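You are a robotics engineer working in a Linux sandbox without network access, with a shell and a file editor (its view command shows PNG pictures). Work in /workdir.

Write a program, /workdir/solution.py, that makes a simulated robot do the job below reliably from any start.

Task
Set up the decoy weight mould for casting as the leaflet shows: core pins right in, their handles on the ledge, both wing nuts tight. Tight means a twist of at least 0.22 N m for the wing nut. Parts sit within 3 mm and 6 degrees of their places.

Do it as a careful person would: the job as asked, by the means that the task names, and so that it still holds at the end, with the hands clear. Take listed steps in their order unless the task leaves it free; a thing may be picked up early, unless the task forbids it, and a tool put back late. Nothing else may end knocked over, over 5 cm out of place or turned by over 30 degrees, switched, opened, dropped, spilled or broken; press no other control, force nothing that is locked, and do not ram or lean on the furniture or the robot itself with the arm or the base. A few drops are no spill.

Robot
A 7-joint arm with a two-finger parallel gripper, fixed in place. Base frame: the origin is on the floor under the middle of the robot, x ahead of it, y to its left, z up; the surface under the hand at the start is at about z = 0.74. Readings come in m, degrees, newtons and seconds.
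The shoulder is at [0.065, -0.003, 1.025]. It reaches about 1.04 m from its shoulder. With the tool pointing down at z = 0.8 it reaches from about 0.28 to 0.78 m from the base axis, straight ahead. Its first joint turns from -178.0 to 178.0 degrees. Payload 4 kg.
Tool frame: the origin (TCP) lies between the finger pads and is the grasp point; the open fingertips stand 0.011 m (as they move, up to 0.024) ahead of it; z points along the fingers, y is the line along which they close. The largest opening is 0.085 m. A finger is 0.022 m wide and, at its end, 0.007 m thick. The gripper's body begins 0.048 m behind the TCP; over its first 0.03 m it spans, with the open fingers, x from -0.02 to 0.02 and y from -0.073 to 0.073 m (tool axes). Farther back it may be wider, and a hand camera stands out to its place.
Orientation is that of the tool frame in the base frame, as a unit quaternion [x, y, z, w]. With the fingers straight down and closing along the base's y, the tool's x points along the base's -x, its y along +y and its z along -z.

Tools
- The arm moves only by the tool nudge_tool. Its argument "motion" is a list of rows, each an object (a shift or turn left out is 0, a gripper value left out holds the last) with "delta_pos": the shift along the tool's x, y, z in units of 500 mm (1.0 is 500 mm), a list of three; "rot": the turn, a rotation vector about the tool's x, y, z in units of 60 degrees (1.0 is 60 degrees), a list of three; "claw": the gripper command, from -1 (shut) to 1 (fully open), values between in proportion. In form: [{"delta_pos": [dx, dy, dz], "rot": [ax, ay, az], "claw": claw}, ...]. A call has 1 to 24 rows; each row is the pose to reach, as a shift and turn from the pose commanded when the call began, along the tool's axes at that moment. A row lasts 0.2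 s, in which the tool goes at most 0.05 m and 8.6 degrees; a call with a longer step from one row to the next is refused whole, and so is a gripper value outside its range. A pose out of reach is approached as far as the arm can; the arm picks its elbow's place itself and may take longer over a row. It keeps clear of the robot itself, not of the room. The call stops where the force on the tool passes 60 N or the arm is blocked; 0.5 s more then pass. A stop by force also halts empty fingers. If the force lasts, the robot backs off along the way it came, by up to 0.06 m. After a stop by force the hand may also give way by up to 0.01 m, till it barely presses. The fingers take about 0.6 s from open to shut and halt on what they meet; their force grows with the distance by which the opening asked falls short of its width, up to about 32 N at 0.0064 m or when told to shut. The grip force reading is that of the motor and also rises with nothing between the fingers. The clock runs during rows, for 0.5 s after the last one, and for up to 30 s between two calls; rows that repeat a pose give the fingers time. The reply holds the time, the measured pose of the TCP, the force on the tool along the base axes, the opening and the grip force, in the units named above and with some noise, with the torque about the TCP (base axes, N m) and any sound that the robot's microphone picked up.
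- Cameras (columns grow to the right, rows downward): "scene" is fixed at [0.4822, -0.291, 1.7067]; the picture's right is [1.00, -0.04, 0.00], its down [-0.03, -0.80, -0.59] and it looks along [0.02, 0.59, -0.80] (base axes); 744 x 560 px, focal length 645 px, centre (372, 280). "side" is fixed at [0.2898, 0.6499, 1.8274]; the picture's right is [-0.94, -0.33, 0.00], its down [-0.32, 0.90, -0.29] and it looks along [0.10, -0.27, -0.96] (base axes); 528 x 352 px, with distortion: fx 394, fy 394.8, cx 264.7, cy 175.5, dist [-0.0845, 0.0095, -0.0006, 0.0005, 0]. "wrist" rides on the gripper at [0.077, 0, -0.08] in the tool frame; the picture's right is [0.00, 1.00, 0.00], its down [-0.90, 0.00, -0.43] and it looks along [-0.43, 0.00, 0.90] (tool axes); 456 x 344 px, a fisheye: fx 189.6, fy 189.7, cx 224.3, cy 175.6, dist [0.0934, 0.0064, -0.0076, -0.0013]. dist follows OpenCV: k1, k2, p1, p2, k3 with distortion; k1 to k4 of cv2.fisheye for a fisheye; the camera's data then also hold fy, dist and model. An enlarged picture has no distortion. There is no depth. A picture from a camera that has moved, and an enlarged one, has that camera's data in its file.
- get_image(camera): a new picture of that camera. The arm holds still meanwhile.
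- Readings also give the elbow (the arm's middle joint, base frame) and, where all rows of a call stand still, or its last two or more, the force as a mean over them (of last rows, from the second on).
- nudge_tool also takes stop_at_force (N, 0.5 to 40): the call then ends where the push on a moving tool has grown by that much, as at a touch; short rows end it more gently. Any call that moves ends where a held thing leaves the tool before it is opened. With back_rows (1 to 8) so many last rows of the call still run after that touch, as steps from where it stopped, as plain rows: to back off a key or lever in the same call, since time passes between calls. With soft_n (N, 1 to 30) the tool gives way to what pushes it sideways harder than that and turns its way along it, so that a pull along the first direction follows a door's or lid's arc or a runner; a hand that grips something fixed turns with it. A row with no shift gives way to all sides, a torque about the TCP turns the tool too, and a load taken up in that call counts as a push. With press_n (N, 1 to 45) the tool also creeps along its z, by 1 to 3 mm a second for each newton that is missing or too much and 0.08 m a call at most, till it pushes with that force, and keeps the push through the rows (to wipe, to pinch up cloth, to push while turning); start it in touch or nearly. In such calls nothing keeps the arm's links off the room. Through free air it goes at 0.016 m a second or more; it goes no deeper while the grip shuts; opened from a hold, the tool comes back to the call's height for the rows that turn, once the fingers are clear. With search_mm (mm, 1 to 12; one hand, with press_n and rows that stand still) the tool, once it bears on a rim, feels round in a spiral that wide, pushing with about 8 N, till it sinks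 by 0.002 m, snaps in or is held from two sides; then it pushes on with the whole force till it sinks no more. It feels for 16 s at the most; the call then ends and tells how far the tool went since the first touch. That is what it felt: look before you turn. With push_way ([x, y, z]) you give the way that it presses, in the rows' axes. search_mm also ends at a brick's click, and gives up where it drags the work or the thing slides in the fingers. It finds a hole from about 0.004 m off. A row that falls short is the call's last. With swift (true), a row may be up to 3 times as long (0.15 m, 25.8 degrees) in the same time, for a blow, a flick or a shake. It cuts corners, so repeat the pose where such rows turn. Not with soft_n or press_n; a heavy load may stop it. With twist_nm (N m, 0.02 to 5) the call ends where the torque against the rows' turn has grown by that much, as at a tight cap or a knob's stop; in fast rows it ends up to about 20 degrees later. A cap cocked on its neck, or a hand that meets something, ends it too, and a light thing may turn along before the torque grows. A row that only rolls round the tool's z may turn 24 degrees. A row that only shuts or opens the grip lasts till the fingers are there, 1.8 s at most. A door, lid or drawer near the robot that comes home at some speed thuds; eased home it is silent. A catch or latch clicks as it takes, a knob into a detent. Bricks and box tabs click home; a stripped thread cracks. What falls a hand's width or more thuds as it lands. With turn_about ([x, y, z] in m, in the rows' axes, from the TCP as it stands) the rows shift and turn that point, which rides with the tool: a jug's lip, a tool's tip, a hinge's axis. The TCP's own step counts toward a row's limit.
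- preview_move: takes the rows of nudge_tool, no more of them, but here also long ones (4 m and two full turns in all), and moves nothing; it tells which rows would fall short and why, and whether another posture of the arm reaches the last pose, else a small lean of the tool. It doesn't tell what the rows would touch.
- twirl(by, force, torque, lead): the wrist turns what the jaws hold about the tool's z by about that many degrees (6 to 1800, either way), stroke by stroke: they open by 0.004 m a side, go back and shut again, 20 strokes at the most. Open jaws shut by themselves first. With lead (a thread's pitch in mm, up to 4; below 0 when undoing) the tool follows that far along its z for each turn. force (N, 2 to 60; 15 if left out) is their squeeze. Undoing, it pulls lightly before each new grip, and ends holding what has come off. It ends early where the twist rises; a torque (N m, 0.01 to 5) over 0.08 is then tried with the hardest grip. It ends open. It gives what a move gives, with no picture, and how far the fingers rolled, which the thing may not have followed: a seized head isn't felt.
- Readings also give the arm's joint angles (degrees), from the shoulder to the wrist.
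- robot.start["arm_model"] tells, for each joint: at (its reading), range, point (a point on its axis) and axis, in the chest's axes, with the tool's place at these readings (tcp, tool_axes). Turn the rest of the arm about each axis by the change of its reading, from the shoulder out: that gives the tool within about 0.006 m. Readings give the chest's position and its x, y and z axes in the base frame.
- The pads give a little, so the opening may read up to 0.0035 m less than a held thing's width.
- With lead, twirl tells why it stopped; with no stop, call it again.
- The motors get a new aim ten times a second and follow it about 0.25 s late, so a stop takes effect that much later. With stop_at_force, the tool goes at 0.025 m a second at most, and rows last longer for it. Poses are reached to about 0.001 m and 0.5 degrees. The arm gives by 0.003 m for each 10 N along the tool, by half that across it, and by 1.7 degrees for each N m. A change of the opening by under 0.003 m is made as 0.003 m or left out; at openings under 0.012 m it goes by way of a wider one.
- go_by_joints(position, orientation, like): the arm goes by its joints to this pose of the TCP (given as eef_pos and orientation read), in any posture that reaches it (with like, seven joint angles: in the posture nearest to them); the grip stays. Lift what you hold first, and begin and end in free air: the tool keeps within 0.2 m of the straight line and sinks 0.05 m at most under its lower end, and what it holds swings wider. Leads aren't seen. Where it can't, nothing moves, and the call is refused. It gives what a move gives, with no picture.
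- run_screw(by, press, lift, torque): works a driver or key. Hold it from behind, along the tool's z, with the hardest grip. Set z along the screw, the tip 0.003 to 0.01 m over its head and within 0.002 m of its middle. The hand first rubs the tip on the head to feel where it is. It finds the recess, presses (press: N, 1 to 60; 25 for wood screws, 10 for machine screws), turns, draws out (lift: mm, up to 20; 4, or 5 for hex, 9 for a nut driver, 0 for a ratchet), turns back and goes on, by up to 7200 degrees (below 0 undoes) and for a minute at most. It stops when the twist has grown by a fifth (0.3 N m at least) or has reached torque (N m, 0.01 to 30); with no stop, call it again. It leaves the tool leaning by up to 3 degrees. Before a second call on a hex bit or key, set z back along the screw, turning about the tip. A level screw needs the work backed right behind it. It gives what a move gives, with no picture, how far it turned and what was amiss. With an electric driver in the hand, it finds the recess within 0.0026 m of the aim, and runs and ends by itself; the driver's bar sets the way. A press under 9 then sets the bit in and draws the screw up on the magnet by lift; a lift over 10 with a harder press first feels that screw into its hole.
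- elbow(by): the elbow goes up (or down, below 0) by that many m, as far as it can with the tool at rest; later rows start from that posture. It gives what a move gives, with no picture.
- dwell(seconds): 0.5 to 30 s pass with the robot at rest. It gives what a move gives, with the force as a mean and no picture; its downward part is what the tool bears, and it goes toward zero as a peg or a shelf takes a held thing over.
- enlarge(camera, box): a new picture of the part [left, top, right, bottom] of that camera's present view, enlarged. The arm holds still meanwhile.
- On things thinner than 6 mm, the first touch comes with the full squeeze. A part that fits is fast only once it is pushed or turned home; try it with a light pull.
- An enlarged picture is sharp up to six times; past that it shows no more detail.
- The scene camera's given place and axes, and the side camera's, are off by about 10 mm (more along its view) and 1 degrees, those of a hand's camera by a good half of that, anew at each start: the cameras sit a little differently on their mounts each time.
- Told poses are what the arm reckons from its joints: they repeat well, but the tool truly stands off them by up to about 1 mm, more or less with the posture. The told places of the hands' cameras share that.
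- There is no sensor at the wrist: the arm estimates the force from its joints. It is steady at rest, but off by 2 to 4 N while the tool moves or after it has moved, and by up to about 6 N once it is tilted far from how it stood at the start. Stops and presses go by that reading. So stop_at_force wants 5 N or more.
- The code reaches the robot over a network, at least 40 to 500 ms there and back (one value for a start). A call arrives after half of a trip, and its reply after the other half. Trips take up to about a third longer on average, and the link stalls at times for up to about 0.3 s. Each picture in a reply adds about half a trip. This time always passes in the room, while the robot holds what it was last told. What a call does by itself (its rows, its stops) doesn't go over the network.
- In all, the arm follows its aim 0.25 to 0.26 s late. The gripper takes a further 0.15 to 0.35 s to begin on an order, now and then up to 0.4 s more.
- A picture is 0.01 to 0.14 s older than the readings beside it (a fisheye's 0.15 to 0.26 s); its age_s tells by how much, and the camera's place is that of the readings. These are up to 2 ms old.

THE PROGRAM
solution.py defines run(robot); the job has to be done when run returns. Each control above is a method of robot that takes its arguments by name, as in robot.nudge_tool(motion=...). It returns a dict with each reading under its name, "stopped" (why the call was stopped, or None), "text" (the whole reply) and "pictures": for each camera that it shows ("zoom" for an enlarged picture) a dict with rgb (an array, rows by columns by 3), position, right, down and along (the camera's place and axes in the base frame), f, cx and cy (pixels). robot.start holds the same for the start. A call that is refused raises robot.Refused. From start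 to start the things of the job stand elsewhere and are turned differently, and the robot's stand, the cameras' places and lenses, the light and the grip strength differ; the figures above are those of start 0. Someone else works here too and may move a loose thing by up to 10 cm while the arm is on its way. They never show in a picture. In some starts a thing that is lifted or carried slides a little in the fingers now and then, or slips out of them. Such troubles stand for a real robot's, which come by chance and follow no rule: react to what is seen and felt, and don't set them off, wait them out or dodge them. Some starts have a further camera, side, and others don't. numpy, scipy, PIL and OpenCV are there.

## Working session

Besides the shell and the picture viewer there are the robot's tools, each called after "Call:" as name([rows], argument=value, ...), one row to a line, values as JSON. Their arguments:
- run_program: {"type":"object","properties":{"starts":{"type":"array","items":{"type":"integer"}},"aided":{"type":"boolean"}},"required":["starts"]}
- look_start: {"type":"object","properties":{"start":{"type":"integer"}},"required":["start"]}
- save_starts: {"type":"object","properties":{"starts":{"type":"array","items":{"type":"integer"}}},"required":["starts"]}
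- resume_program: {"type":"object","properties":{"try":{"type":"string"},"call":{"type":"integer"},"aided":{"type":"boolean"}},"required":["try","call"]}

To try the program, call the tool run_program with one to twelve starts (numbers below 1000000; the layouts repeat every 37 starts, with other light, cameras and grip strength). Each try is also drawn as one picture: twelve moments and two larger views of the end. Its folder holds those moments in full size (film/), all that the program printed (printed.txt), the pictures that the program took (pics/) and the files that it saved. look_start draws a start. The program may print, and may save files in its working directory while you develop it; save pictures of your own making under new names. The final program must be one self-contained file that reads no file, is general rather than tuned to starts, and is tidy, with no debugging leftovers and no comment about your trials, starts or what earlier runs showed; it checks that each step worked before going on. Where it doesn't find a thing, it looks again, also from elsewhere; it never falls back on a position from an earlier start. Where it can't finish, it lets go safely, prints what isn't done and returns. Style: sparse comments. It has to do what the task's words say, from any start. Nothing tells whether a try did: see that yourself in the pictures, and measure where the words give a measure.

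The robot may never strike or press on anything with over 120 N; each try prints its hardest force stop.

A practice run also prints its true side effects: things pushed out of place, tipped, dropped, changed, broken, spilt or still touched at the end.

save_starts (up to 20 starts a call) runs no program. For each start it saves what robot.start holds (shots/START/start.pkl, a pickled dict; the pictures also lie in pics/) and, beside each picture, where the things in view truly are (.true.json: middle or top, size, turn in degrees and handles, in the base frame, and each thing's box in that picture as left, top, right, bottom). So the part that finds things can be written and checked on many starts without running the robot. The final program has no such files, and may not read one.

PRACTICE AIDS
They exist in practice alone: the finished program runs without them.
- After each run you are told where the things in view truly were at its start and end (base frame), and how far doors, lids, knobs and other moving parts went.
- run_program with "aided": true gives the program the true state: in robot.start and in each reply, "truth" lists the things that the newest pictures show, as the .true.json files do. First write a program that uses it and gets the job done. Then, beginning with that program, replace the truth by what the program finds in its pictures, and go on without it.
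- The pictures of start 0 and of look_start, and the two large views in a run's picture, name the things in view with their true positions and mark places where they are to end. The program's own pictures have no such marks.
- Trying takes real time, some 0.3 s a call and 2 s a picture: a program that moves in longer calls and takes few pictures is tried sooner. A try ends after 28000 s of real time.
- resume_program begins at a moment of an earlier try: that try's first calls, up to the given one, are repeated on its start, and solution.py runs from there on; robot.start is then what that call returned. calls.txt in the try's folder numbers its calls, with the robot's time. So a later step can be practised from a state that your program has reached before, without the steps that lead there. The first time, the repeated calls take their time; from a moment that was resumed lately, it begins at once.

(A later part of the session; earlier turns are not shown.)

```bash
cd /workdir; cat src/f_room.py src/g_cell.py
```

```text
def hand_balls(width):
    """Spheres (x, y, z, radius) that fill the hand at this opening."""
    tip, y = fingertip(width), width / 2
    balls = [(0, 0, -0.075, 0.027), (-0.038, 0, -0.125, 0.024), (0.08, 0, -0.095, 0.027), (0, 0, -HAND, 0.06)]
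    balls += [(0, 0, z, 0.04) for z in (-0.11, -0.15, -0.19, -0.24)]
    for s in (-1, 1):
        balls += [(x, s * (y + 0.0033), tip - z, 0.0033) for x in (-0.0078, 0, 0.0078) for z in (0.0033, 0.009)]
        balls += [(x, s * (y + 0.006), tip - z, 0.006) for x in (-0.006, 0, 0.006) for z in (0.015, 0.025, 0.035)]
        balls += [(x, s * (y + 0.018), tip - 0.052, 0.014) for x in (-0.006, 0.006)]
        balls += [(0, s * 0.052, -0.065, 0.021), (0.058, s * 0.025, -0.16, 0.028)]
    return np.array(balls)


def fingers(tool, width):
    """The fingers as solids, for what they hide."""
    tip, y = fingertip(width), width / 2
    return [part.at(tool) for s in PAIR for part in (box(0.0115, 0.004, tip - 0.04, tip, (0, s * (y + 0.0035))),
                                                     box(0.0115, 0.007, tip - 0.04, tip - 0.01, (0, s * (y + 0.007))),
                                                     box(0.02, 0.018, -0.07, tip - 0.037, (0, s * (y + 0.016))))]


def clearance(poses, balls, solids, floor=-1.0):
    """The least gap, at each pose, between the spheres and the solids or the floor."""
    points = np.stack([pose(balls[:, :3]) for pose in poses])
    gap = points[..., 2] - floor
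    for solid in solids:
        gap = np.minimum(gap, solid.distance(points))
    return (gap - balls[:, 3]).min(1)


def within_reach(pose):
    """The pose, moved towards or away from the robot just as far as the arm needs."""
    out = wrist_of(pose) - SHOULDER
    r = np.hypot(*out[:2])
    limits = np.sqrt(np.maximum(np.array([0.265, REACH + 0.002]) ** 2 - out[2] ** 2, 0.18 ** 2))
    return pose.shifted((np.clip(r, *limits) - r) * heading(bearing(out)))


def gap_between(a, b):
    """How far the hand and what it holds go, at the most, from pose a to pose b."""
    return max(np.linalg.norm(b.p - a.p), 0.1 * np.linalg.norm(rotvec(b.R @ a.R.T)))


def spaced(poses, step):
    """Poses along the same way, but evenly spread: a step or 8 degrees apart at the most."""
    cost = np.cumsum([0] + [max(gap_between(a, b) / step, np.linalg.norm(rotvec(b.R @ a.R.T)) / (8 * DEG), 1e-6)
                            for a, b in zip(poses, poses[1:])])
    marks = np.interp(np.linspace(0, cost[-1], int(cost[-1]) + 2), cost, np.arange(len(poses))).clip(0, len(poses) - 1.000001)
    return [between(poses[int(t)], poses[int(t) + 1], t % 1) for t in marks]


def route(start, goal, roll, bow):
    """Poses from the start to the goal, round the robot and with an inward bow."""
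    (lean0, _), (lean1, roll1) = attitude(start), attitude(goal)
    a, b = start.p - SHOULDER, goal.p - SHOULDER
    yaw0 = bearing(wrist_of(start) - SHOULDER) + roll
    yaw1 = yaw0 + roll1 - roll + wrap(bearing(wrist_of(goal) - SHOULDER) - bearing(wrist_of(start) - SHOULDER))

    def across(t):
        r = np.hypot(*a[:2]) * (1 - t) + np.hypot(*b[:2]) * t - bow * np.sqrt(4 * t * (1 - t))
        p = SHOULDER + r * heading(bearing(a) + t * wrap(bearing(b) - bearing(a))) + (a[2] + t * (b[2] - a[2])) * EZ
        return within_reach(Pose(p, downward(yaw0 + t * (yaw1 - yaw0), lean0 + t * (lean1 - lean0))))

    return spaced([across(t) for t in np.linspace(0, 1, 41)], 0.01)


def lifted(poses, balls, solids, margin, ends):
    """How much each pose must rise for a way between the ends' heights that keeps the margin and is nowhere steep."""
    along = np.cumsum([0] + [gap_between(a, b) for a, b in zip(poses, poses[1:])])
    rise, close = np.zeros(len(poses)), np.arange(len(poses))
    rise[[0, -1]] = np.maximum(ends - np.array([poses[0].p[2], poses[-1].p[2]]), 0)
    for step in [0.006] * 10 + [0.02] * 5 + [0.2]:
        close = close[clearance([poses[i].shifted(rise[i] * EZ) for i in close], balls, solids) < margin[close]]
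        if not len(close):
            break
        rise[close] += step
    return (rise - np.abs(along - along[:, None])).max(1)
class Cell:
    """The arm, and what it has seen of the bench."""

    def __init__(self, robot):
        self.arm = Arm(robot)
        self.bench = BENCH
        self.base = self.leaflet = self.grey = None
        self.things = []
        self.held, self.inside, self.squeezed = None, None, 0.0
        self.lost = self.before = None
        self.spots = np.zeros((0, 3))
        self.most_strain, self.dice = STRAIN, np.random.default_rng(0)

    def solids(self, but=None):
        return [solid for thing in self.things if thing not in (but, self.held) for solid in thing.shape()]

    def balls(self, *widths):
        """Spheres that fill the hand and what it holds."""
        balls = [hand_balls(width) for width in widths]
        if self.held is not None:
            balls += [solid.at(self.inside).balls() for solid in self.held.solids]
        return np.vstack(balls)

    def level(self, point, but=None):
        """The height of what lies under a point."""
        line = np.array([*point[:2], self.bench]) + np.arange(0, 0.05, 0.0005)[:, None] * EZ
        solids = [s for t in self.things if t is not but and isinstance(t, (Base, Block, Top)) for s in t.shape()]
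        return max([self.bench] + [z for solid in solids for z in line[solid.distance(line) < 0, 2]])

    def way(self, goal, width):
        """Rows to the pose by a free way. What is held goes slowly and low, and little of the way over the mould."""
        arm, solids, mould = self.arm, self.solids(), self.base.pose if self.base else Pose([9, 9, 0])
        balls = self.balls(arm.width, width or arm.width)
        floor, margin, step = (0.017, 0.012, 0.01) if self.held else (0.045, 0.018, 0.04)
        joint = arm.reply['joint angles'][6] * DEG
        roll = joint + wrap(attitude(arm.pose)[1] - joint)
        ends, options = [arm.pose, goal], []
        tight = clearance(ends, balls, solids) - 0.001
        for bow in (0, 0.05, -0.05, 0.1, 0.18, 0.28):
            poses = route(arm.pose, goal, roll, bow)
            above = clearance(poses, balls, [], self.bench + floor)
            poses = [pose.shifted(-z * EZ) for pose, z in zip(poses, above if self.held else np.minimum(above, 0))]
            wanted = [min(margin, *(t + 0.5 * apart(pose.p, end.p) for t, end in zip(tight, ends))) for pose in poses]
            rise = lifted(poses, balls, solids, np.array(wanted), [end.p[2] for end in ends])
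            places = mould.local([pose.p for pose in poses])
            risky = (self.base.solids[0].distance(places * [1, 1, 0] - 0.02 * EZ) < 0.02) | (places[:, 1] < -0.23) if self.held else 0
            cost = np.sum(0.003 + rise + 0.05 * risky)
            options.append((cost, [within_reach(pose.shifted(z * EZ)) for pose, z in zip(poses, rise)]))
            if not self.held and rise.max() < 0.05:
                break
        poses = min(options, key=lambda option: option[0])[1]
        dbg('travel gap', np.round([o[0] for o in options], 2), 'top', max(p.p[2] for p in poses) - self.bench)  #DBG
        legs = [[arm.pose, poses[0]], poses, [poses[-1], goal]]
        return [pose for leg, size in zip(legs, (0.6, 1, 0.6)) if leg is poses or gap_between(*leg) > 0.002
                for pose in spaced(leg, size * step)[1:] + leg[-1:]] + [goal]

    def travel(self, goal, width=None):
        arm = self.arm
        arm.mend_posture()
        for attempt in range(2):
            poses = self.way(goal, width)
            if width is not None:
                arm.set_claw(width)
            arm.rows(poses)
            self.keep()
            if arm.is_at(goal):
                return
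            if arm.stopped or arm.force[2] > 8:
                break
            arm.plain_posture()
        arm.rise(0.03, loaded=True)
        raise Trouble('the arm was stopped on its way')

    def keep(self):
        """Raises if what was held has left the fingers."""
        arm, thing = self.arm, self.held
        if thing is not None and arm.width < max(self.squeezed - 0.005, 0.002):
            self.held, self.lost = None, (getattr(thing, 'kind', type(thing)), arm.pose.p)
            self.forget(thing)
            arm.rise(0.04, rest=8)
            raise Trouble(f'a {thing.name} slipped out of the fingers')

    def forget(self, thing):
        self.things = [other for other in self.things if other is not thing]

    def viewpoint(self, point, distance, roll=0.0):
        """A free tool pose whose camera sees the point from about straight above, or None."""
        out, solids, balls = bearing(point - SHOULDER), self.solids(), self.balls(OPEN)
        sight = CAM_AT + distance * np.array([-np.sin(12 * DEG), 0, np.cos(12 * DEG)])
        options = itertools.product((0, 6, 12, 18, 24, 32, 40, 50, 60, -10, -20), (0, 30, -30, 60, -60, 90, -90))
        for lean, extra in sorted(options, key=lambda o: abs(o[0]) + abs(o[1]) / 2):
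            R = downward(out + roll + extra * DEG, lean * DEG * np.cross(heading(out), EZ))
            pose = Pose(point - R @ sight, R)
            if (reachable(pose, REACH - 0.005) and abs(attitude(pose)[1]) < 160 * DEG
                    and clearance([pose], balls, solids, self.bench + 0.025)[0] > 0.015):
                return pose
        return None

    def view(self, point, distance, half, roll=0.0):
        for extra in (0, 0.03, 0.07):
            pose = self.viewpoint(point, distance + extra, roll)
            if pose is not None:
                self.travel(pose, OPEN)
                return self.arm.look(point, half)
        return None

    def glimpses(self):
        """Wide views in which to seek the mould: by the fixed camera, then by the hand's from high up."""
        arm = self.arm
        height, width = arm.robot.start['pictures']['scene']['rgb'].shape[:2]
        yield View(arm.picture('scene', [0, 0, width, height]))
        start = bearing(arm.pose.p - SHOULDER)
        for step in (0, -35, 35, -70, 70):
            out = heading(start + step * DEG)
            self.travel(Pose(SHOULDER + 0.45 * out + 0.05 * EZ, downward(bearing(out), 20 * DEG * np.cross(out, EZ))))
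            yield arm.look(SHOULDER * [1, 1, 0] + 0.62 * out + BENCH * EZ, 0.4)

    def find_mould(self):
        self.arm.plain_posture()
        for view in self.glimpses():
            score, pose = spot_base(view, [0.3, 0, BENCH + FACE], 0.75, 0.005, np.arange(0, 360, 7.5) * DEG)
            dbg('base', score, pose.p)  #DBG
            if score < 0.3:
                continue
            base = self.base = Base(pose)
            base.pose, _ = fit_pose([view], base.outline, pose, [0.005, 0.005, 0, 0, 0, 0.08], (4, 3, 2, 2))
            score, foot = spot_leaflet(view, base.pose)
            foot = base.pose.inv() * foot if score > 0.2 else flat([0, 0.14, -FACE])
            self.leaflet = Leaflet(base.pose * foot)
            self.things = [base, self.leaflet]
            base.done = self.leaflet.done = True
            if self.calibrate(foot):
                return
        raise Trouble('the mould was not found')

    def calibrate(self, foot):
        """Finds the mould's pose and the hand camera's error from views of the mould and of the finger pads."""
        arm, base, guess, views, found = self.arm, self.base, self.base.pose, [], []
        sigma = np.array([0.005] * 3 + [0.01] * 3 + [0.05, 0.05, 0.002, 0.001, 0.001, 0.1])
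        marks = base.outline(EZ)[::8, :3]

        def misfit(x):
            for v in views:
                v.correct(x[:6])
            points = guess.nudged(x[6:])(marks)
            return np.concatenate([x / sigma] + [(v.px(points) - uv).ravel() for v, uv in zip(views, found)])

        def adopt(x):
            arm.fix, base.pose = x[:6], guess.nudged(x[6:])
            self.leaflet.pose, self.bench = base.pose * foot, base.pose.p[2] - FACE

        for distance, roll in ((0.25, 0), (0.19, -80), (0.19, 80), (0.17, 0)):
            view = self.view(base.pose.p, distance, 0.125 if views else 0.16, roll * DEG)
            if view is None:
                continue
            yaws = bearing(base.pose.R[:, 0]) + np.arange(-9, 10, 1.5) * DEG
            start = base.pose if views else spot_base(view, base.pose.p, 0.22, 0.002, yaws)[1]
            fits = [snap(view, base.outline, start.shifted(rise * EZ), [0.004, 0.004, 0.006, 0.01, 0.01, 0.02], 0.014)
                    for rise in (0, -0.007, 0.007)]
            pose, share = max(fits, key=lambda fit: fit[1])
            dbg('base view', [round(f[1], 2) for f in fits], pose.p)  #DBG
            if share > 0.5:
                views.append(view)
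                found.append(view.px(pose(marks)))
                x = least_squares(misfit, np.zeros(12), x_scale=sigma).x
                adopt(x)
            elif not views:
                return False
        if len(views) < 3:
            return False
        face = base.pose(frame(0.1, 0.021, 0, 0.01)[:, :3])
        self.grey = np.median(views[-1].sample(tones(views[-1]), views[-1].px(face)), 0)
        self.travel(self.viewpoint(base.pose([0, -0.1, 0]), 0.2) or arm.pose, 0.026)
        arm.grip(0.026)
        hand = arm.look(arm.pose([0.011, 0, 0.003]), 0.03)
        pads = placed(pads_outline(arm.width), hand.tool)
        shapes = [base.outline(base.pose.local(v.cam.p)) for v in views]

        def outlines(x):
            for v in views + [hand]:
                v.correct(x[:6])
            return [placed(s, guess.nudged(x[6:])) for s in shapes] + [pads]

        best = 0.5, x
        for rise in (0, -0.0015, 0.0015, -0.003, 0.003):
            start = x + np.r_[-rise * CAM_AXES[2], 0, 0, 0, 0, 0, rise, 0, 0, 0]
            y, _ = fit_edges(views + [hand], outlines, sigma, (6, 4, 3, 2, 2), start)
            offset, strength = hand.seek(*traced(hand, pads), 3)
            best = max(best, (np.mean((np.abs(offset) < 1.5) & (strength > 3)), y), key=lambda pair: pair[0])
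            dbg('fix', best[0], np.round(y * 1e3, 1))  #DBG
            if best[0] > 0.8:
                break
        adopt(best[1])
        return True

    def stations(self):
        """Points of the bench over which to look, in the order of a round that begins near the mould."""
        mould, order = self.base.pose, [self.arm.pose.p]
        points = mould([[x, y, -FACE] for y in (-0.16, 0.06, 0.28, -0.38) for x in np.arange(-2, 3) * 0.22])
        sheet = self.leaflet.pose.local(points)
        points = [p for p, q in zip(points, sheet) if 0.2 < apart(p, SHOULDER) < 1.05
                  and (q[1] < 0.02 or abs(q[0]) > Leaflet.half)]
        while points:
            points.sort(key=lambda p: apart(p, order[-1]) + 2 * max(apart(p, mould.p), 0.3)
                        + (abs(mould.local(p)[1] + 0.05) > 0.2))
            order.append(points.pop(0))
        return order[1:]

    def loose(self, kind):
        return [thing for thing in self.things if isinstance(thing, kind) and not thing.done]

    def missing(self, kind):
        return kind.count - sum(isinstance(thing, kind) and thing.done for thing in self.things)

    def scan(self, view, middle, half):
        """Brings the list of loose things up to date from a view; gives those that it shows."""
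        maps, eye, fresh = colours(view, self.grey), view.cam.p, []
        cover = fingers(view.tool, self.arm.width) + [s for thing in self.things if thing.done for s in thing.shape()]
        for kind in KINDS:
            found = []
            for index in range(len(kind.rests) if self.missing(kind) else 0):
                for thing in spot(view, maps, kind, index, self.bench, middle, 1.4 * half):
                    around = view.px(arc(thing.middle(), 1.3 * kind.size + 0.012, 24)[:, :3])
                    around = around[view.inside(around)]
                    if (len(around) >= 8 and view.sample(maps['wood'], around).mean() > 0.4
                            and not hidden(thing.middle(), eye, cover, 0.004)):
                        self.settle(thing, eye)
                        rate(thing, view, maps)
                        found.append(thing)
            for old in self.loose(kind):
                if view.inside(view.px(old.middle()), 45) and not hidden(old.middle(), eye, cover, 0.004):
                    old.score = 0
            for thing in sorted(found, key=lambda t: 0.1 * t.rest - t.score):
                twins = [t for t in self.loose(kind) if apart(t.middle(), thing.middle()) < max(0.018, 1.5 * kind.size)]
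                if thing.score < 1.15 or hidden(thing.middle(), eye, cover, 0.002) or any(t in fresh for t in twins):
                    continue
                if kind is not Block:
                    cover += thing.shape()
                if all(twin.score < thing.score for twin in twins):
                    self.things = [t for t in self.things if t not in twins] + [thing]
                    fresh.append(thing)
            self.things = [t for t in self.things if t.done or t.score]
        self.note_spots(view, maps['wood'], middle)
        dbg('scan', view.n, [(t.name, t.rest, np.round(t.parts, 2).tolist(), _err(self, t)) for t in fresh])  #DBG
        return fresh

    def note_spots(self, view, wood, middle):
        """Keeps the points within easy reach where the view shows bare bench all round."""
        grid = np.array([[*(np.round(middle[:2] / 0.03) + ij) * 0.03, self.bench]
                         for ij in itertools.product(range(-5, 6), repeat=2)])
        uv = view.px(grid[:, None] + circles((0.012, 0), (0.03, 0), (0.05, 0), n=12)[:, :3])
        bare = (view.sample(wood, uv) * view.inside(uv)).mean(1) > 0.93
        self.spots = np.unique(np.vstack([self.spots] + [p for p in grid[bare] if 0.36 < apart(p, SHOULDER) < 0.67]), axis=0)

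    def settle(self, thing, eye):
        """Slides a thing along its line of sight onto what it lies on."""
        if isinstance(thing, (Top, Block)):
            return
        rise = self.level(thing.middle()) - self.bench
        if rise and not thing.rest and isinstance(thing, (Pin, Cup)):
            rise -= 0.009
        sight = eye - thing.pose(thing.height * EZ)
        thing.pose = thing.pose.shifted(sight * rise / sight[2])

    def enough(self, kind):
        return sum(thing.score > 1.35 for thing in self.loose(kind)) >= self.missing(kind)

    def survey(self):
        """Looks over the bench till all things are known."""
        for point in self.stations():
            if all(map(self.enough, KINDS)):
                return
            view = self.view(point, 0.3, 0.15)
            if view is not None:
                self.scan(view, point, 0.15)

    def overview(self):
        return self.view(self.base.pose([0, -0.01, 0]), 0.25, 0.15)

    def patch(self, kind, view, before=None):
        """Points of the largest patch that looks like the kind but is no known thing, or None.

        On the mould, steel shows only as a change from a view before.
        """
        ground = [thing for thing in self.things if thing.done and isinstance(thing, (Base, Top))]
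        mask = colours(view, self.grey)[kind.colour] > 0.5
        if kind.colour == 'steel':
            mould = view.covered([s for thing in ground for s in thing.shape()], 0.003)
            mask = np.where(mould, before is not None and changed(view, before, self.base.pose.p[2]), mask)
        known = [thing for thing in self.things if thing not in ground and (thing.done or thing.score > 1.35)
                 and not (before and thing.done and thing is not self.leaflet) and not (isinstance(thing, Block) and kind.colour != 'steel')]
        mask &= ~view.covered([s for thing in known for s in thing.shape()] + fingers(view.tool, self.arm.width), 0.002)
        scale = view.f / np.linalg.norm(view.cam.p - view.hit(view.c, self.bench))
        mask = mask.astype(np.uint8)
        for step, size in ((cv2.MORPH_OPEN, 0.001), (cv2.MORPH_CLOSE, 0.005), (cv2.MORPH_OPEN, 0.003)):
            mask = cv2.morphologyEx(mask, step, cv2.getStructuringElement(cv2.MORPH_ELLIPSE, (int(size * scale) | 1,) * 2))
        count, labels, stats, centres = cv2.connectedComponentsWithStats(mask)
        areas = stats[:, cv2.CC_STAT_AREA] / scale ** 2
        for i in sorted(range(1, count), key=lambda i: -areas[i]):
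            if kind.area / 4 < areas[i] < kind.area * 2.5 and view.inside(centres[i], 0.012 * scale):
                level = self.bench
                for _ in range(2):
                    level = self.level(view.hit(centres[i], level + 0.008))
                points = view.hit(np.argwhere(labels == i)[::5, ::-1], level + 0.008)
                dbg('patch', view.n, kind.name, round(areas[i] * 1e6), points.mean(0))  #DBG
                dbg_mark(view, points)  #DBG
                return points
        return None
```

```bash
cd /workdir; cat src/h_hand.py
```

```text
LEANS = np.array([0, 4, -4, 8, -8, 13, -13, 18, -18, 24, -22, 30, 37, 44, 52]) * DEG


def centred(hold, thing):
    """A thing's pose in the tool once the fingers have drawn it to their middle and squared it."""
    point = hold(thing.hold.point)
    if thing.round:
        axis = hold.R[:, 2]
        R = turn(swing(axis, unit(axis * [1, 0, 1]))) @ hold.R
    else:
        across = max(hold.R.T[:2], key=lambda axis: abs(axis[1]))
        R = turn(swing(across, np.sign(across[1]) * EY)) @ hold.R
    return Pose(point * [1, 0, 1] - R @ thing.hold.point, R)


class Handler(Cell):
    """Picks things up and sets them down."""

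    def grips(self, thing, lean):
        """Tool poses that hold the thing where it lies, leant about the closing line with the camera upward."""
        point, width, past = thing.hold
        point, upright = thing.pose(point), abs(thing.pose.R[2, 2]) > 0.8
        if thing.round and upright:
            yaws = np.arange(0, 360, 15) * DEG
        else:
            yaws = bearing(thing.pose.R[:, thing.axis if upright else 2]) + np.array([0, np.pi])
        side = -0.0066 * np.clip(lean / (25 * DEG), -1, 1) * upright
        low = max(point[2] - past, self.level(point, thing) + 0.001)
        anchor = np.array([*point[:2], low + (0.011 - abs(side)) * abs(np.sin(lean))])
        axes = [downward(yaw) @ turn(lean * EY) for yaw in yaws]
        return [Pose(anchor - R @ [side, 0, fingertip(width)], R) for R in axes]

    def ranked(self, poses, thing, slack, rise, roll=0.0):
        """The poses that the hand can come down to from that high, opened by slack, as (cost, index)."""
        width = thing.hold.width
        usable = [i for i, pose in enumerate(poses) if abs(attitude(pose)[1]) < 155 * DEG
                  and all(reachable(pose.shifted(z * EZ), REACH - 0.004) for z in (0, rise))
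                  and not (isinstance(thing, Top) and strain(pose) > self.most_strain)]
        if not usable:
            return []
        balls, solids = np.vstack([hand_balls(width), hand_balls(width + slack)]), self.solids(thing)
        gaps = np.min([clearance([poses[i].shifted(z * EZ) for i in usable], balls, solids, self.bench - 0.006)
                       for z in np.linspace(0, rise, 4)], 0)
        lowest = clearance([poses[i] for i in usable], balls[balls[:, 3] > 0.01], [], self.bench)
        return sorted((0.002 / gap + 0.2 * (attitude(poses[i])[1] - roll) ** 2, i)
                      for i, gap in zip(usable, np.minimum(gaps, lowest - 0.004)) if gap > 0.0005)

    def plan(self, thing, goals, rise, roll=0.0, most_lean=np.pi):
        """A grip that suits both the thing as it lies and one of the goals: the grip, its slack and the goal."""
        for lean in LEANS[np.abs(LEANS) <= most_lean]:
            grips = self.grips(thing, lean)
            for slack in (0.018, 0.011, 0.006):
                options = []
                for cost, i in self.ranked(grips, thing, slack, 0.04)[:1 if len(grips) > 2 else 2]:
                    inside = thing.pose.inv() * grips[i]
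                    places = self.ranked([goal * inside for goal in goals], thing, 0.005, rise, roll)
                    options += [(cost + more, i, j) for more, j in places[:1]]
                if options:
                    cost, i, j = min(options)
                    dbg('plan', thing.name, 'lean', lean / DEG, 'slack', slack, 'cost', cost)  #DBG
                    return grips[i], slack, goals[j]
        return None

    def bare_spots(self, thing, avoid=()):
        """A few bare spots of the bench, best first, clear of the points to avoid."""
        here = thing.middle()
        gaps = clearance([Pose(p) for p in self.spots], np.array([[0, 0, 0.01, 0]]), self.solids(thing))
        costs = [apart(p, here) + apart(p, self.base.pose.p) - 4 * min(gap, 0.09) + abs(apart(p, SHOULDER) - 0.55)
                 for p, gap in zip(self.spots, gaps)]
        spots = []
        for p in self.spots[np.argsort(costs)]:
            if all(apart(p, q) > 0.08 for q in spots) and all(apart(p, q) > 0.15 for q in avoid):
                spots.append(p)
        return spots[:6]

    def resting_places(self, thing, spot, rest):
        out = bearing(spot - SHOULDER) - thing.axis * np.pi / 2
        yaws = (-70, 70, -35, 35) if rest else range(0, 360, 15) if thing.round or thing.rest else (0, -40, 40, -80, 80)
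        goals = [flat(spot, out + yaw * DEG) * thing.rests[rest].pose for yaw in yaws]
        balls = np.vstack([solid.balls() for solid in thing.solids])
        return [goal for goal, gap in zip(goals, clearance(goals, balls, self.solids(thing))) if gap > 0.015]

    def shift(self, thing, above, avoid=()):
        """Brings the thing to a bare spot, upright if it can, where it is easier to take. False if there is no way."""
        for rest in (0, 1)[:1 + bool(thing.rest)]:
            for spot in self.bare_spots(thing, avoid):
                goals = self.resting_places(thing, spot, rest)
                plan = self.plan(thing, goals, 0.03) if goals else None
                if plan is not None:
                    if self.pick(thing, above, *plan[:2]):
                        self.set_down(plan[2])
                        thing.rest = rest
                    return True
        return False

    def set_down(self, goal, deeper=0.002):
        tool = goal * self.inside.inv()
        self.travel(tool.shifted(0.017 * EZ))
        deeper = min(deeper, clearance([tool], hand_balls(self.arm.width), [], self.bench)[0])
        self.arm.line(tool.shifted(-deeper * EZ), 0.003, stop_at_force=6)
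        self.keep()
        self.let_go()

    def put_back(self):
        """Sets the held thing down on a bare spot, tilted as it hangs, to be looked for again."""
        arm, thing = self.arm, self.held
        thing.pose = arm.pose * self.inside
        balls = np.vstack([solid.balls() for solid in thing.solids])
        for spot in self.bare_spots(thing):
            goals = [flat(spot, yaw * DEG) * Pose([0, 0, 0], thing.pose.R) for yaw in range(0, 360, 15)]
            goals = [goal.shifted(-clearance([goal], balls, [], self.bench) * EZ) for goal in goals]
            goals = [goal for goal, gap in zip(goals, clearance(goals, balls, self.solids())) if gap > 0.015]
            ranks = self.ranked([goal * self.inside.inv() for goal in goals], thing, 0.005, 0.03)
            if ranks:
                self.set_down(goals[ranks[0][1]], 0.05)
                break
        else:
            arm.rise(-0.15, 0.004, stop_at_force=6)
            self.let_go()
        self.forget(thing)
        self.lost = getattr(thing, 'kind', type(thing)), thing.middle()

    def seen(self, view, thing):
        """The thing's edges, in the base frame, that the view shows."""
        edges = placed(thing.outline(thing.pose.local(view.cam.p)), thing.pose)
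        edges = edges[view.inside(view.px(edges[:, :3]), 3)]
        cover = fingers(view.tool, self.arm.width) + self.solids(thing)
        if self.held not in (None, thing):
            cover += self.held.shape()
        return unhidden(edges, view.cam.p, cover)

    def close_in(self, thing, above, pose, width):
        """Goes to the pose and fixes the thing's place from there and the view above. False if it has been moved."""
        self.travel(pose, width)
        view = self.arm.look(thing.middle(), max(0.035, 1.9 * thing.size))
        shapes = [placed(self.seen(v, thing), thing.pose.inv()) for v in (above, view)]
        turning = 0.03 if thing.rests[thing.rest].period else 0
        start, share = snap(view, lambda eye: shapes[1], thing.pose, [0.001, 0.001, 0, 0, 0, turning], 0.004)
        x, both = fit_edges([above, view], lambda x: [placed(s, thing.pose.nudged(x)) for s in shapes],
                            [0.001, 0.001, 0.002, 0, 0, turning], (10, 8, 6, 4, 3, 2))
        dbg('standoff', view.n, thing.name, 'snap', np.round((start.p - thing.pose.p) * 1e3, 2), share, 'both', np.round(x * 1e3, 2), both, _truth(self, thing))  #DBG
        if share > 0.2:
            thing.pose = thing.pose.nudged(x)
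        return share > 0.2

    def pick(self, thing, above, grip, slack):
        """Takes the thing, which the view above shows. False if it is no longer there or isn't caught."""
        relative = thing.pose.inv() * grip
        return (self.close_in(thing, above, grip.shifted(0.04 * EZ), max(thing.hold.width + slack, 0.045))
                and self.take(thing, thing.pose * relative, slack, 0.02))

    def take(self, thing, grip, slack, lift):
        """Comes down from above the grip, shuts the fingers and lifts. False if the thing doesn't come along."""
        arm, width = self.arm, thing.hold.width + slack
        arm.set_claw(width)
        arm.line(grip.shifted(max(lift, 0.022) * EZ), rest=2)
        if arm.line(grip, 0.006, rest=1, stop_at_force=8) or isinstance(thing, Stray):
            low, self.inside = arm.pose, centred(arm.pose.inv() * thing.pose, thing)
            arm.grip(0)
            dbg('gripped', arm.width, 'off', np.round(grip.local(arm.pose.p) * 1e3, 2))  #DBG
            if thing.caught(arm.width):
                self.held, self.squeezed = thing, arm.width
                arm.rise(lift, 0.005, loaded=True, stop_at_force=20)
                self.keep()
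                if arm.pose.p[2] > low.p[2] + lift - 0.006:
                    return True
                self.held, self.most_strain = None, self.most_strain - 0.01
                arm.line(low, 0.006, loaded=True)
            arm.grip(width)
        arm.rise(0.04, loaded=True)
        return False

    def gather(self, kind, patch):
        """Takes what covers the patch, however it lies, and lays it on a bare spot."""
        options = [(Stray(kind, patch + rise * EZ, yaw), rise) for yaw in np.arange(0, 180, 10) * DEG
                   for rise in np.arange(0, 0.03, 0.004)]
        options = [(stray.hold.width + rise + 0.02 * abs(lean) - 0.4 * slack + 0.003 * self.dice.random(), stray, lean, slack)
                   for stray, rise in options for lean in LEANS[::2] for slack in (0.02, 0.012, 0.007)
                   if stray.hold.width + slack < OPEN]
        for _, stray, lean, slack in sorted(options, key=lambda option: option[0]):
            grips = self.grips(stray, lean)
            for _, i in self.ranked(grips, stray, slack, 0.05):
                dbg('gather', kind.name, 'width', stray.hold.width, 'z', stray.pose.p[2] - self.bench, 'lean', lean / DEG, 'slack', slack)  #DBG
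                self.travel(grips[i].shifted(0.05 * EZ), stray.hold.width + slack)
                if self.take(stray, grips[i], slack, 0.05):
                    self.put_back()
                return
        raise Trouble(f'a {kind.name} lies where the fingers have no room')

    def search(self, kind, near):
        """Looks, from the point outward, till all loose things of the kind are known to lie on the bench."""
        near = np.array([*near[:2], self.bench])
        around = sorted(self.stations(), key=lambda point: apart(point, near))
        for point in [near, None] + around:
            on_mould = point is None
            point = self.base.pose.p if on_mould else point
            view = self.overview() if on_mould else self.view(point, 0.25 if point is near else 0.3, 0.15)
            if view is None:
                continue
            self.scan(view, point, 0.15)
            if self.enough(kind):
                return None
            patch = self.patch(kind, view, self.before if on_mould else None)
            if patch is not None and not (on_mould and kind.colour == 'steel'):
                view = self.view(patch.mean(0), max(0.18, 4 * kind.size), max(0.075, 2.5 * kind.size)) or view
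                self.scan(view, patch.mean(0), 0.075)
                if self.enough(kind):
                    return None
                patch = self.patch(kind, view)
            if patch is not None:
                return patch
        return None

    def retrieve(self):
        """Finds the thing that was lost, and brings it onto the bench if it lies anywhere else."""
        for attempt in range(4):
            kind, near = self.lost
            patch = self.search(kind, near)
            if patch is None:
                break
            self.lost = kind, patch.mean(0)
            self.gather(kind, patch)
        if not self.loose(kind):
            raise Trouble(f'a {kind.name} was not found')
        self.lost = None

    def find(self, kind, near):
        """A loose thing of the kind, freshly seen from close above, and that view."""
        half = max(0.075, 2.2 * kind.size)
        for attempt in range(5):
            if self.loose(kind):
                guess = min(self.loose(kind), key=lambda t: apart(t.middle(), near) - min(t.score, 1.35) * 5)
                near = guess.middle()
                self.forget(guess)
                view = self.view(near, max(0.18, 1.6 * half), half)
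                for thing in self.scan(view, near, half) if view else ():
                    if isinstance(thing, kind) and apart(thing.middle(), near) < 0.03:
                        if thing.score > 1.4 - 0.04 * attempt and thing.share > kind.sure - 0.03 * attempt:
                            return thing, view
                        self.forget(thing)
                patch = view and self.patch(kind, view)
                if patch is not None and apart(patch.mean(0), near) < 0.03:
                    self.gather(kind, patch)
            self.lost = self.lost or (kind, near)
            near = self.lost[1]
            self.retrieve()
        raise Trouble(f'a {kind.name} could not be made out')

    def in_hand(self):
        """Looks how the held thing sits, and takes over a slide. False if it can't be made out."""
        arm, thing = self.arm, self.held
        thing.pose = arm.pose * self.inside
        view = arm.look(thing.middle(), max(0.028, 1.9 * thing.size))
        pivot = Pose(self.inside(thing.hold.point))
        edges = placed(self.seen(view, thing), (view.tool * pivot).inv())
        x, share = fit_edges([view], lambda x: [placed(edges, view.tool * pivot.nudged(x))],
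                             [0.002, 0.0005, 0.002, 0.01, 0.06, 0.01], (12, 10, 8, 6, 4, 3, 2))
        dbg('in hand', view.n, thing.name, np.round(x[:3] * 1e3, 2), np.round(x[3:] / DEG, 1), share, _truth(self, thing))  #DBG
        dbg_mark(view, placed(edges, view.tool * pivot.nudged(x)))  #DBG
        if np.linalg.norm(x[:3]) > 0.0016 or abs(x[4]) * max(thing.size, 0.015) > 0.001:
            self.inside = pivot.nudged(x * [1, 0, 1, 0, 1, 0]) * pivot.inv() * self.inside
        thing.pose = arm.pose * self.inside
        return share > thing.sure

    def let_go(self):
        arm, thing = self.arm, self.held
        thing.pose, self.held = arm.pose * self.inside, None
        arm.grip(max(arm.width, thing.hold.width) + 0.005)
        arm.rise(0.04, loaded=True)

    def slides(self, top, hooked):
        """Ways to slide the top, hooked by its far side or held by its near end, as lists of its pose and the tool's."""
        outward = top.pose.R[:, int(hooked)]
        start = flat(top.pose.p, bearing(outward * (outward @ (top.pose.p - SHOULDER))))

        def tool(pose, lean):
            R = downward(0) @ turn(lean * EY)
            tip = [0.026 + 0.0165 * np.tan(lean), 0, 0.0055] if hooked else [-0.075, 0, 0.006]
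            return pose * Pose(tip - R @ [-0.011, 0, fingertip(0.08 if hooked else 0.052)], R)

        def least(pose, leans):
            return next((a for a in leans if reachable(tool(pose, a).shifted([0.012, 0, 0.05] @ pose.R.T), REACH - 0.004)), None)

        first = least(start, np.arange(8, 60, 2) * DEG)
        for curve, aside in itertools.product((0, 4, -4, 8, -8), (0,) if hooked else (0, 0.6, -0.6)):
            pose, lean, path = start, first, []
            while lean is not None and len(path) < 23:
                path.append((pose * start.inv() * top.pose, tool(pose, lean)))
                pose = pose * flat(-0.01 * heading(aside), 0.01 * curve)
                lean = least(pose, [max(lean - 2 * DEG * hooked, 8 * DEG), lean])
            yield path

    def draw_nearer(self, top, above):
        """Slides the top to where it can be lifted. Gives the thing that is in the way, if any, and that way."""
        def awkward(pose):
            grips = [(lean, grip) for lean in np.arange(0, 25, 6) * DEG for grip in self.grips(Top(pose), lean)]
            return min(lean + 30 * max(np.linalg.norm(wrist_of(grip) - SHOULDER) - 0.71, strain(grip) - self.most_strain + 0.015, 0)
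                       for lean, grip in grips)

        arm, options = self.arm, []
        for hooked, width in ((False, 0.07), (True, 0.08)):
            for path in filter(None, self.slides(top, hooked)):
                poses, tools = zip(*path)
                gaps = {thing: np.minimum(clearance(poses, top.solids[0].balls(), thing.shape()),
                                          clearance(tools, hand_balls(width), thing.shape()))
                        for thing in self.things if thing is not top}
                for n in range(3, len(path) + 1, 2):
                    blocker = min(gaps, key=lambda thing: gaps[thing][1:n].min())
                    gap = gaps[blocker][1:n].min()
                    blocked = gap < min(0.01, max(gaps[blocker][0], 0.003))
                    if blocked and (blocker.done or isinstance(blocker, Block)):
                        break
                    cost = awkward(poses[n - 1]) + 0.015 * n + blocked + 0.1 * hooked + 0.002 / max(gap, 0.01)
                    options.append((cost, poses[:n], tools[:n], hooked, width, blocker if blocked else None))
        if not options:
            raise Trouble('the mould top is out of reach')
        cost, poses, tools, hooked, width, blocker = min(options, key=lambda option: option[0])
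        dbg('draw', cost, len(poses), 'hooked', hooked, blocker and blocker.name)  #DBG
        if blocker is not None:
            return blocker, [pose.p for pose in poses]
        behind = tools[0].shifted(0.012 * hooked * heading(bearing(tools[0].R[:, 0])))
        if self.close_in(top, above, behind.shifted(0.05 * EZ), width):
            fix = top.pose * poses[0].inv()
            if arm.line(fix * behind, 0.006, stop_at_force=8):
                arm.grip(width if hooked else 0)
                arm.rows([fix * tool for tool in tools], stop_at_force=25)
                top.pose = arm.pose * tools[-1].inv() * poses[-1]
                arm.grip(width)
                arm.line(arm.pose.shifted(0.006 * hooked * heading(bearing(arm.pose.R[:, 0]))), loaded=True)
            arm.rise(0.05, 0.02, loaded=True)
        return None, []
```

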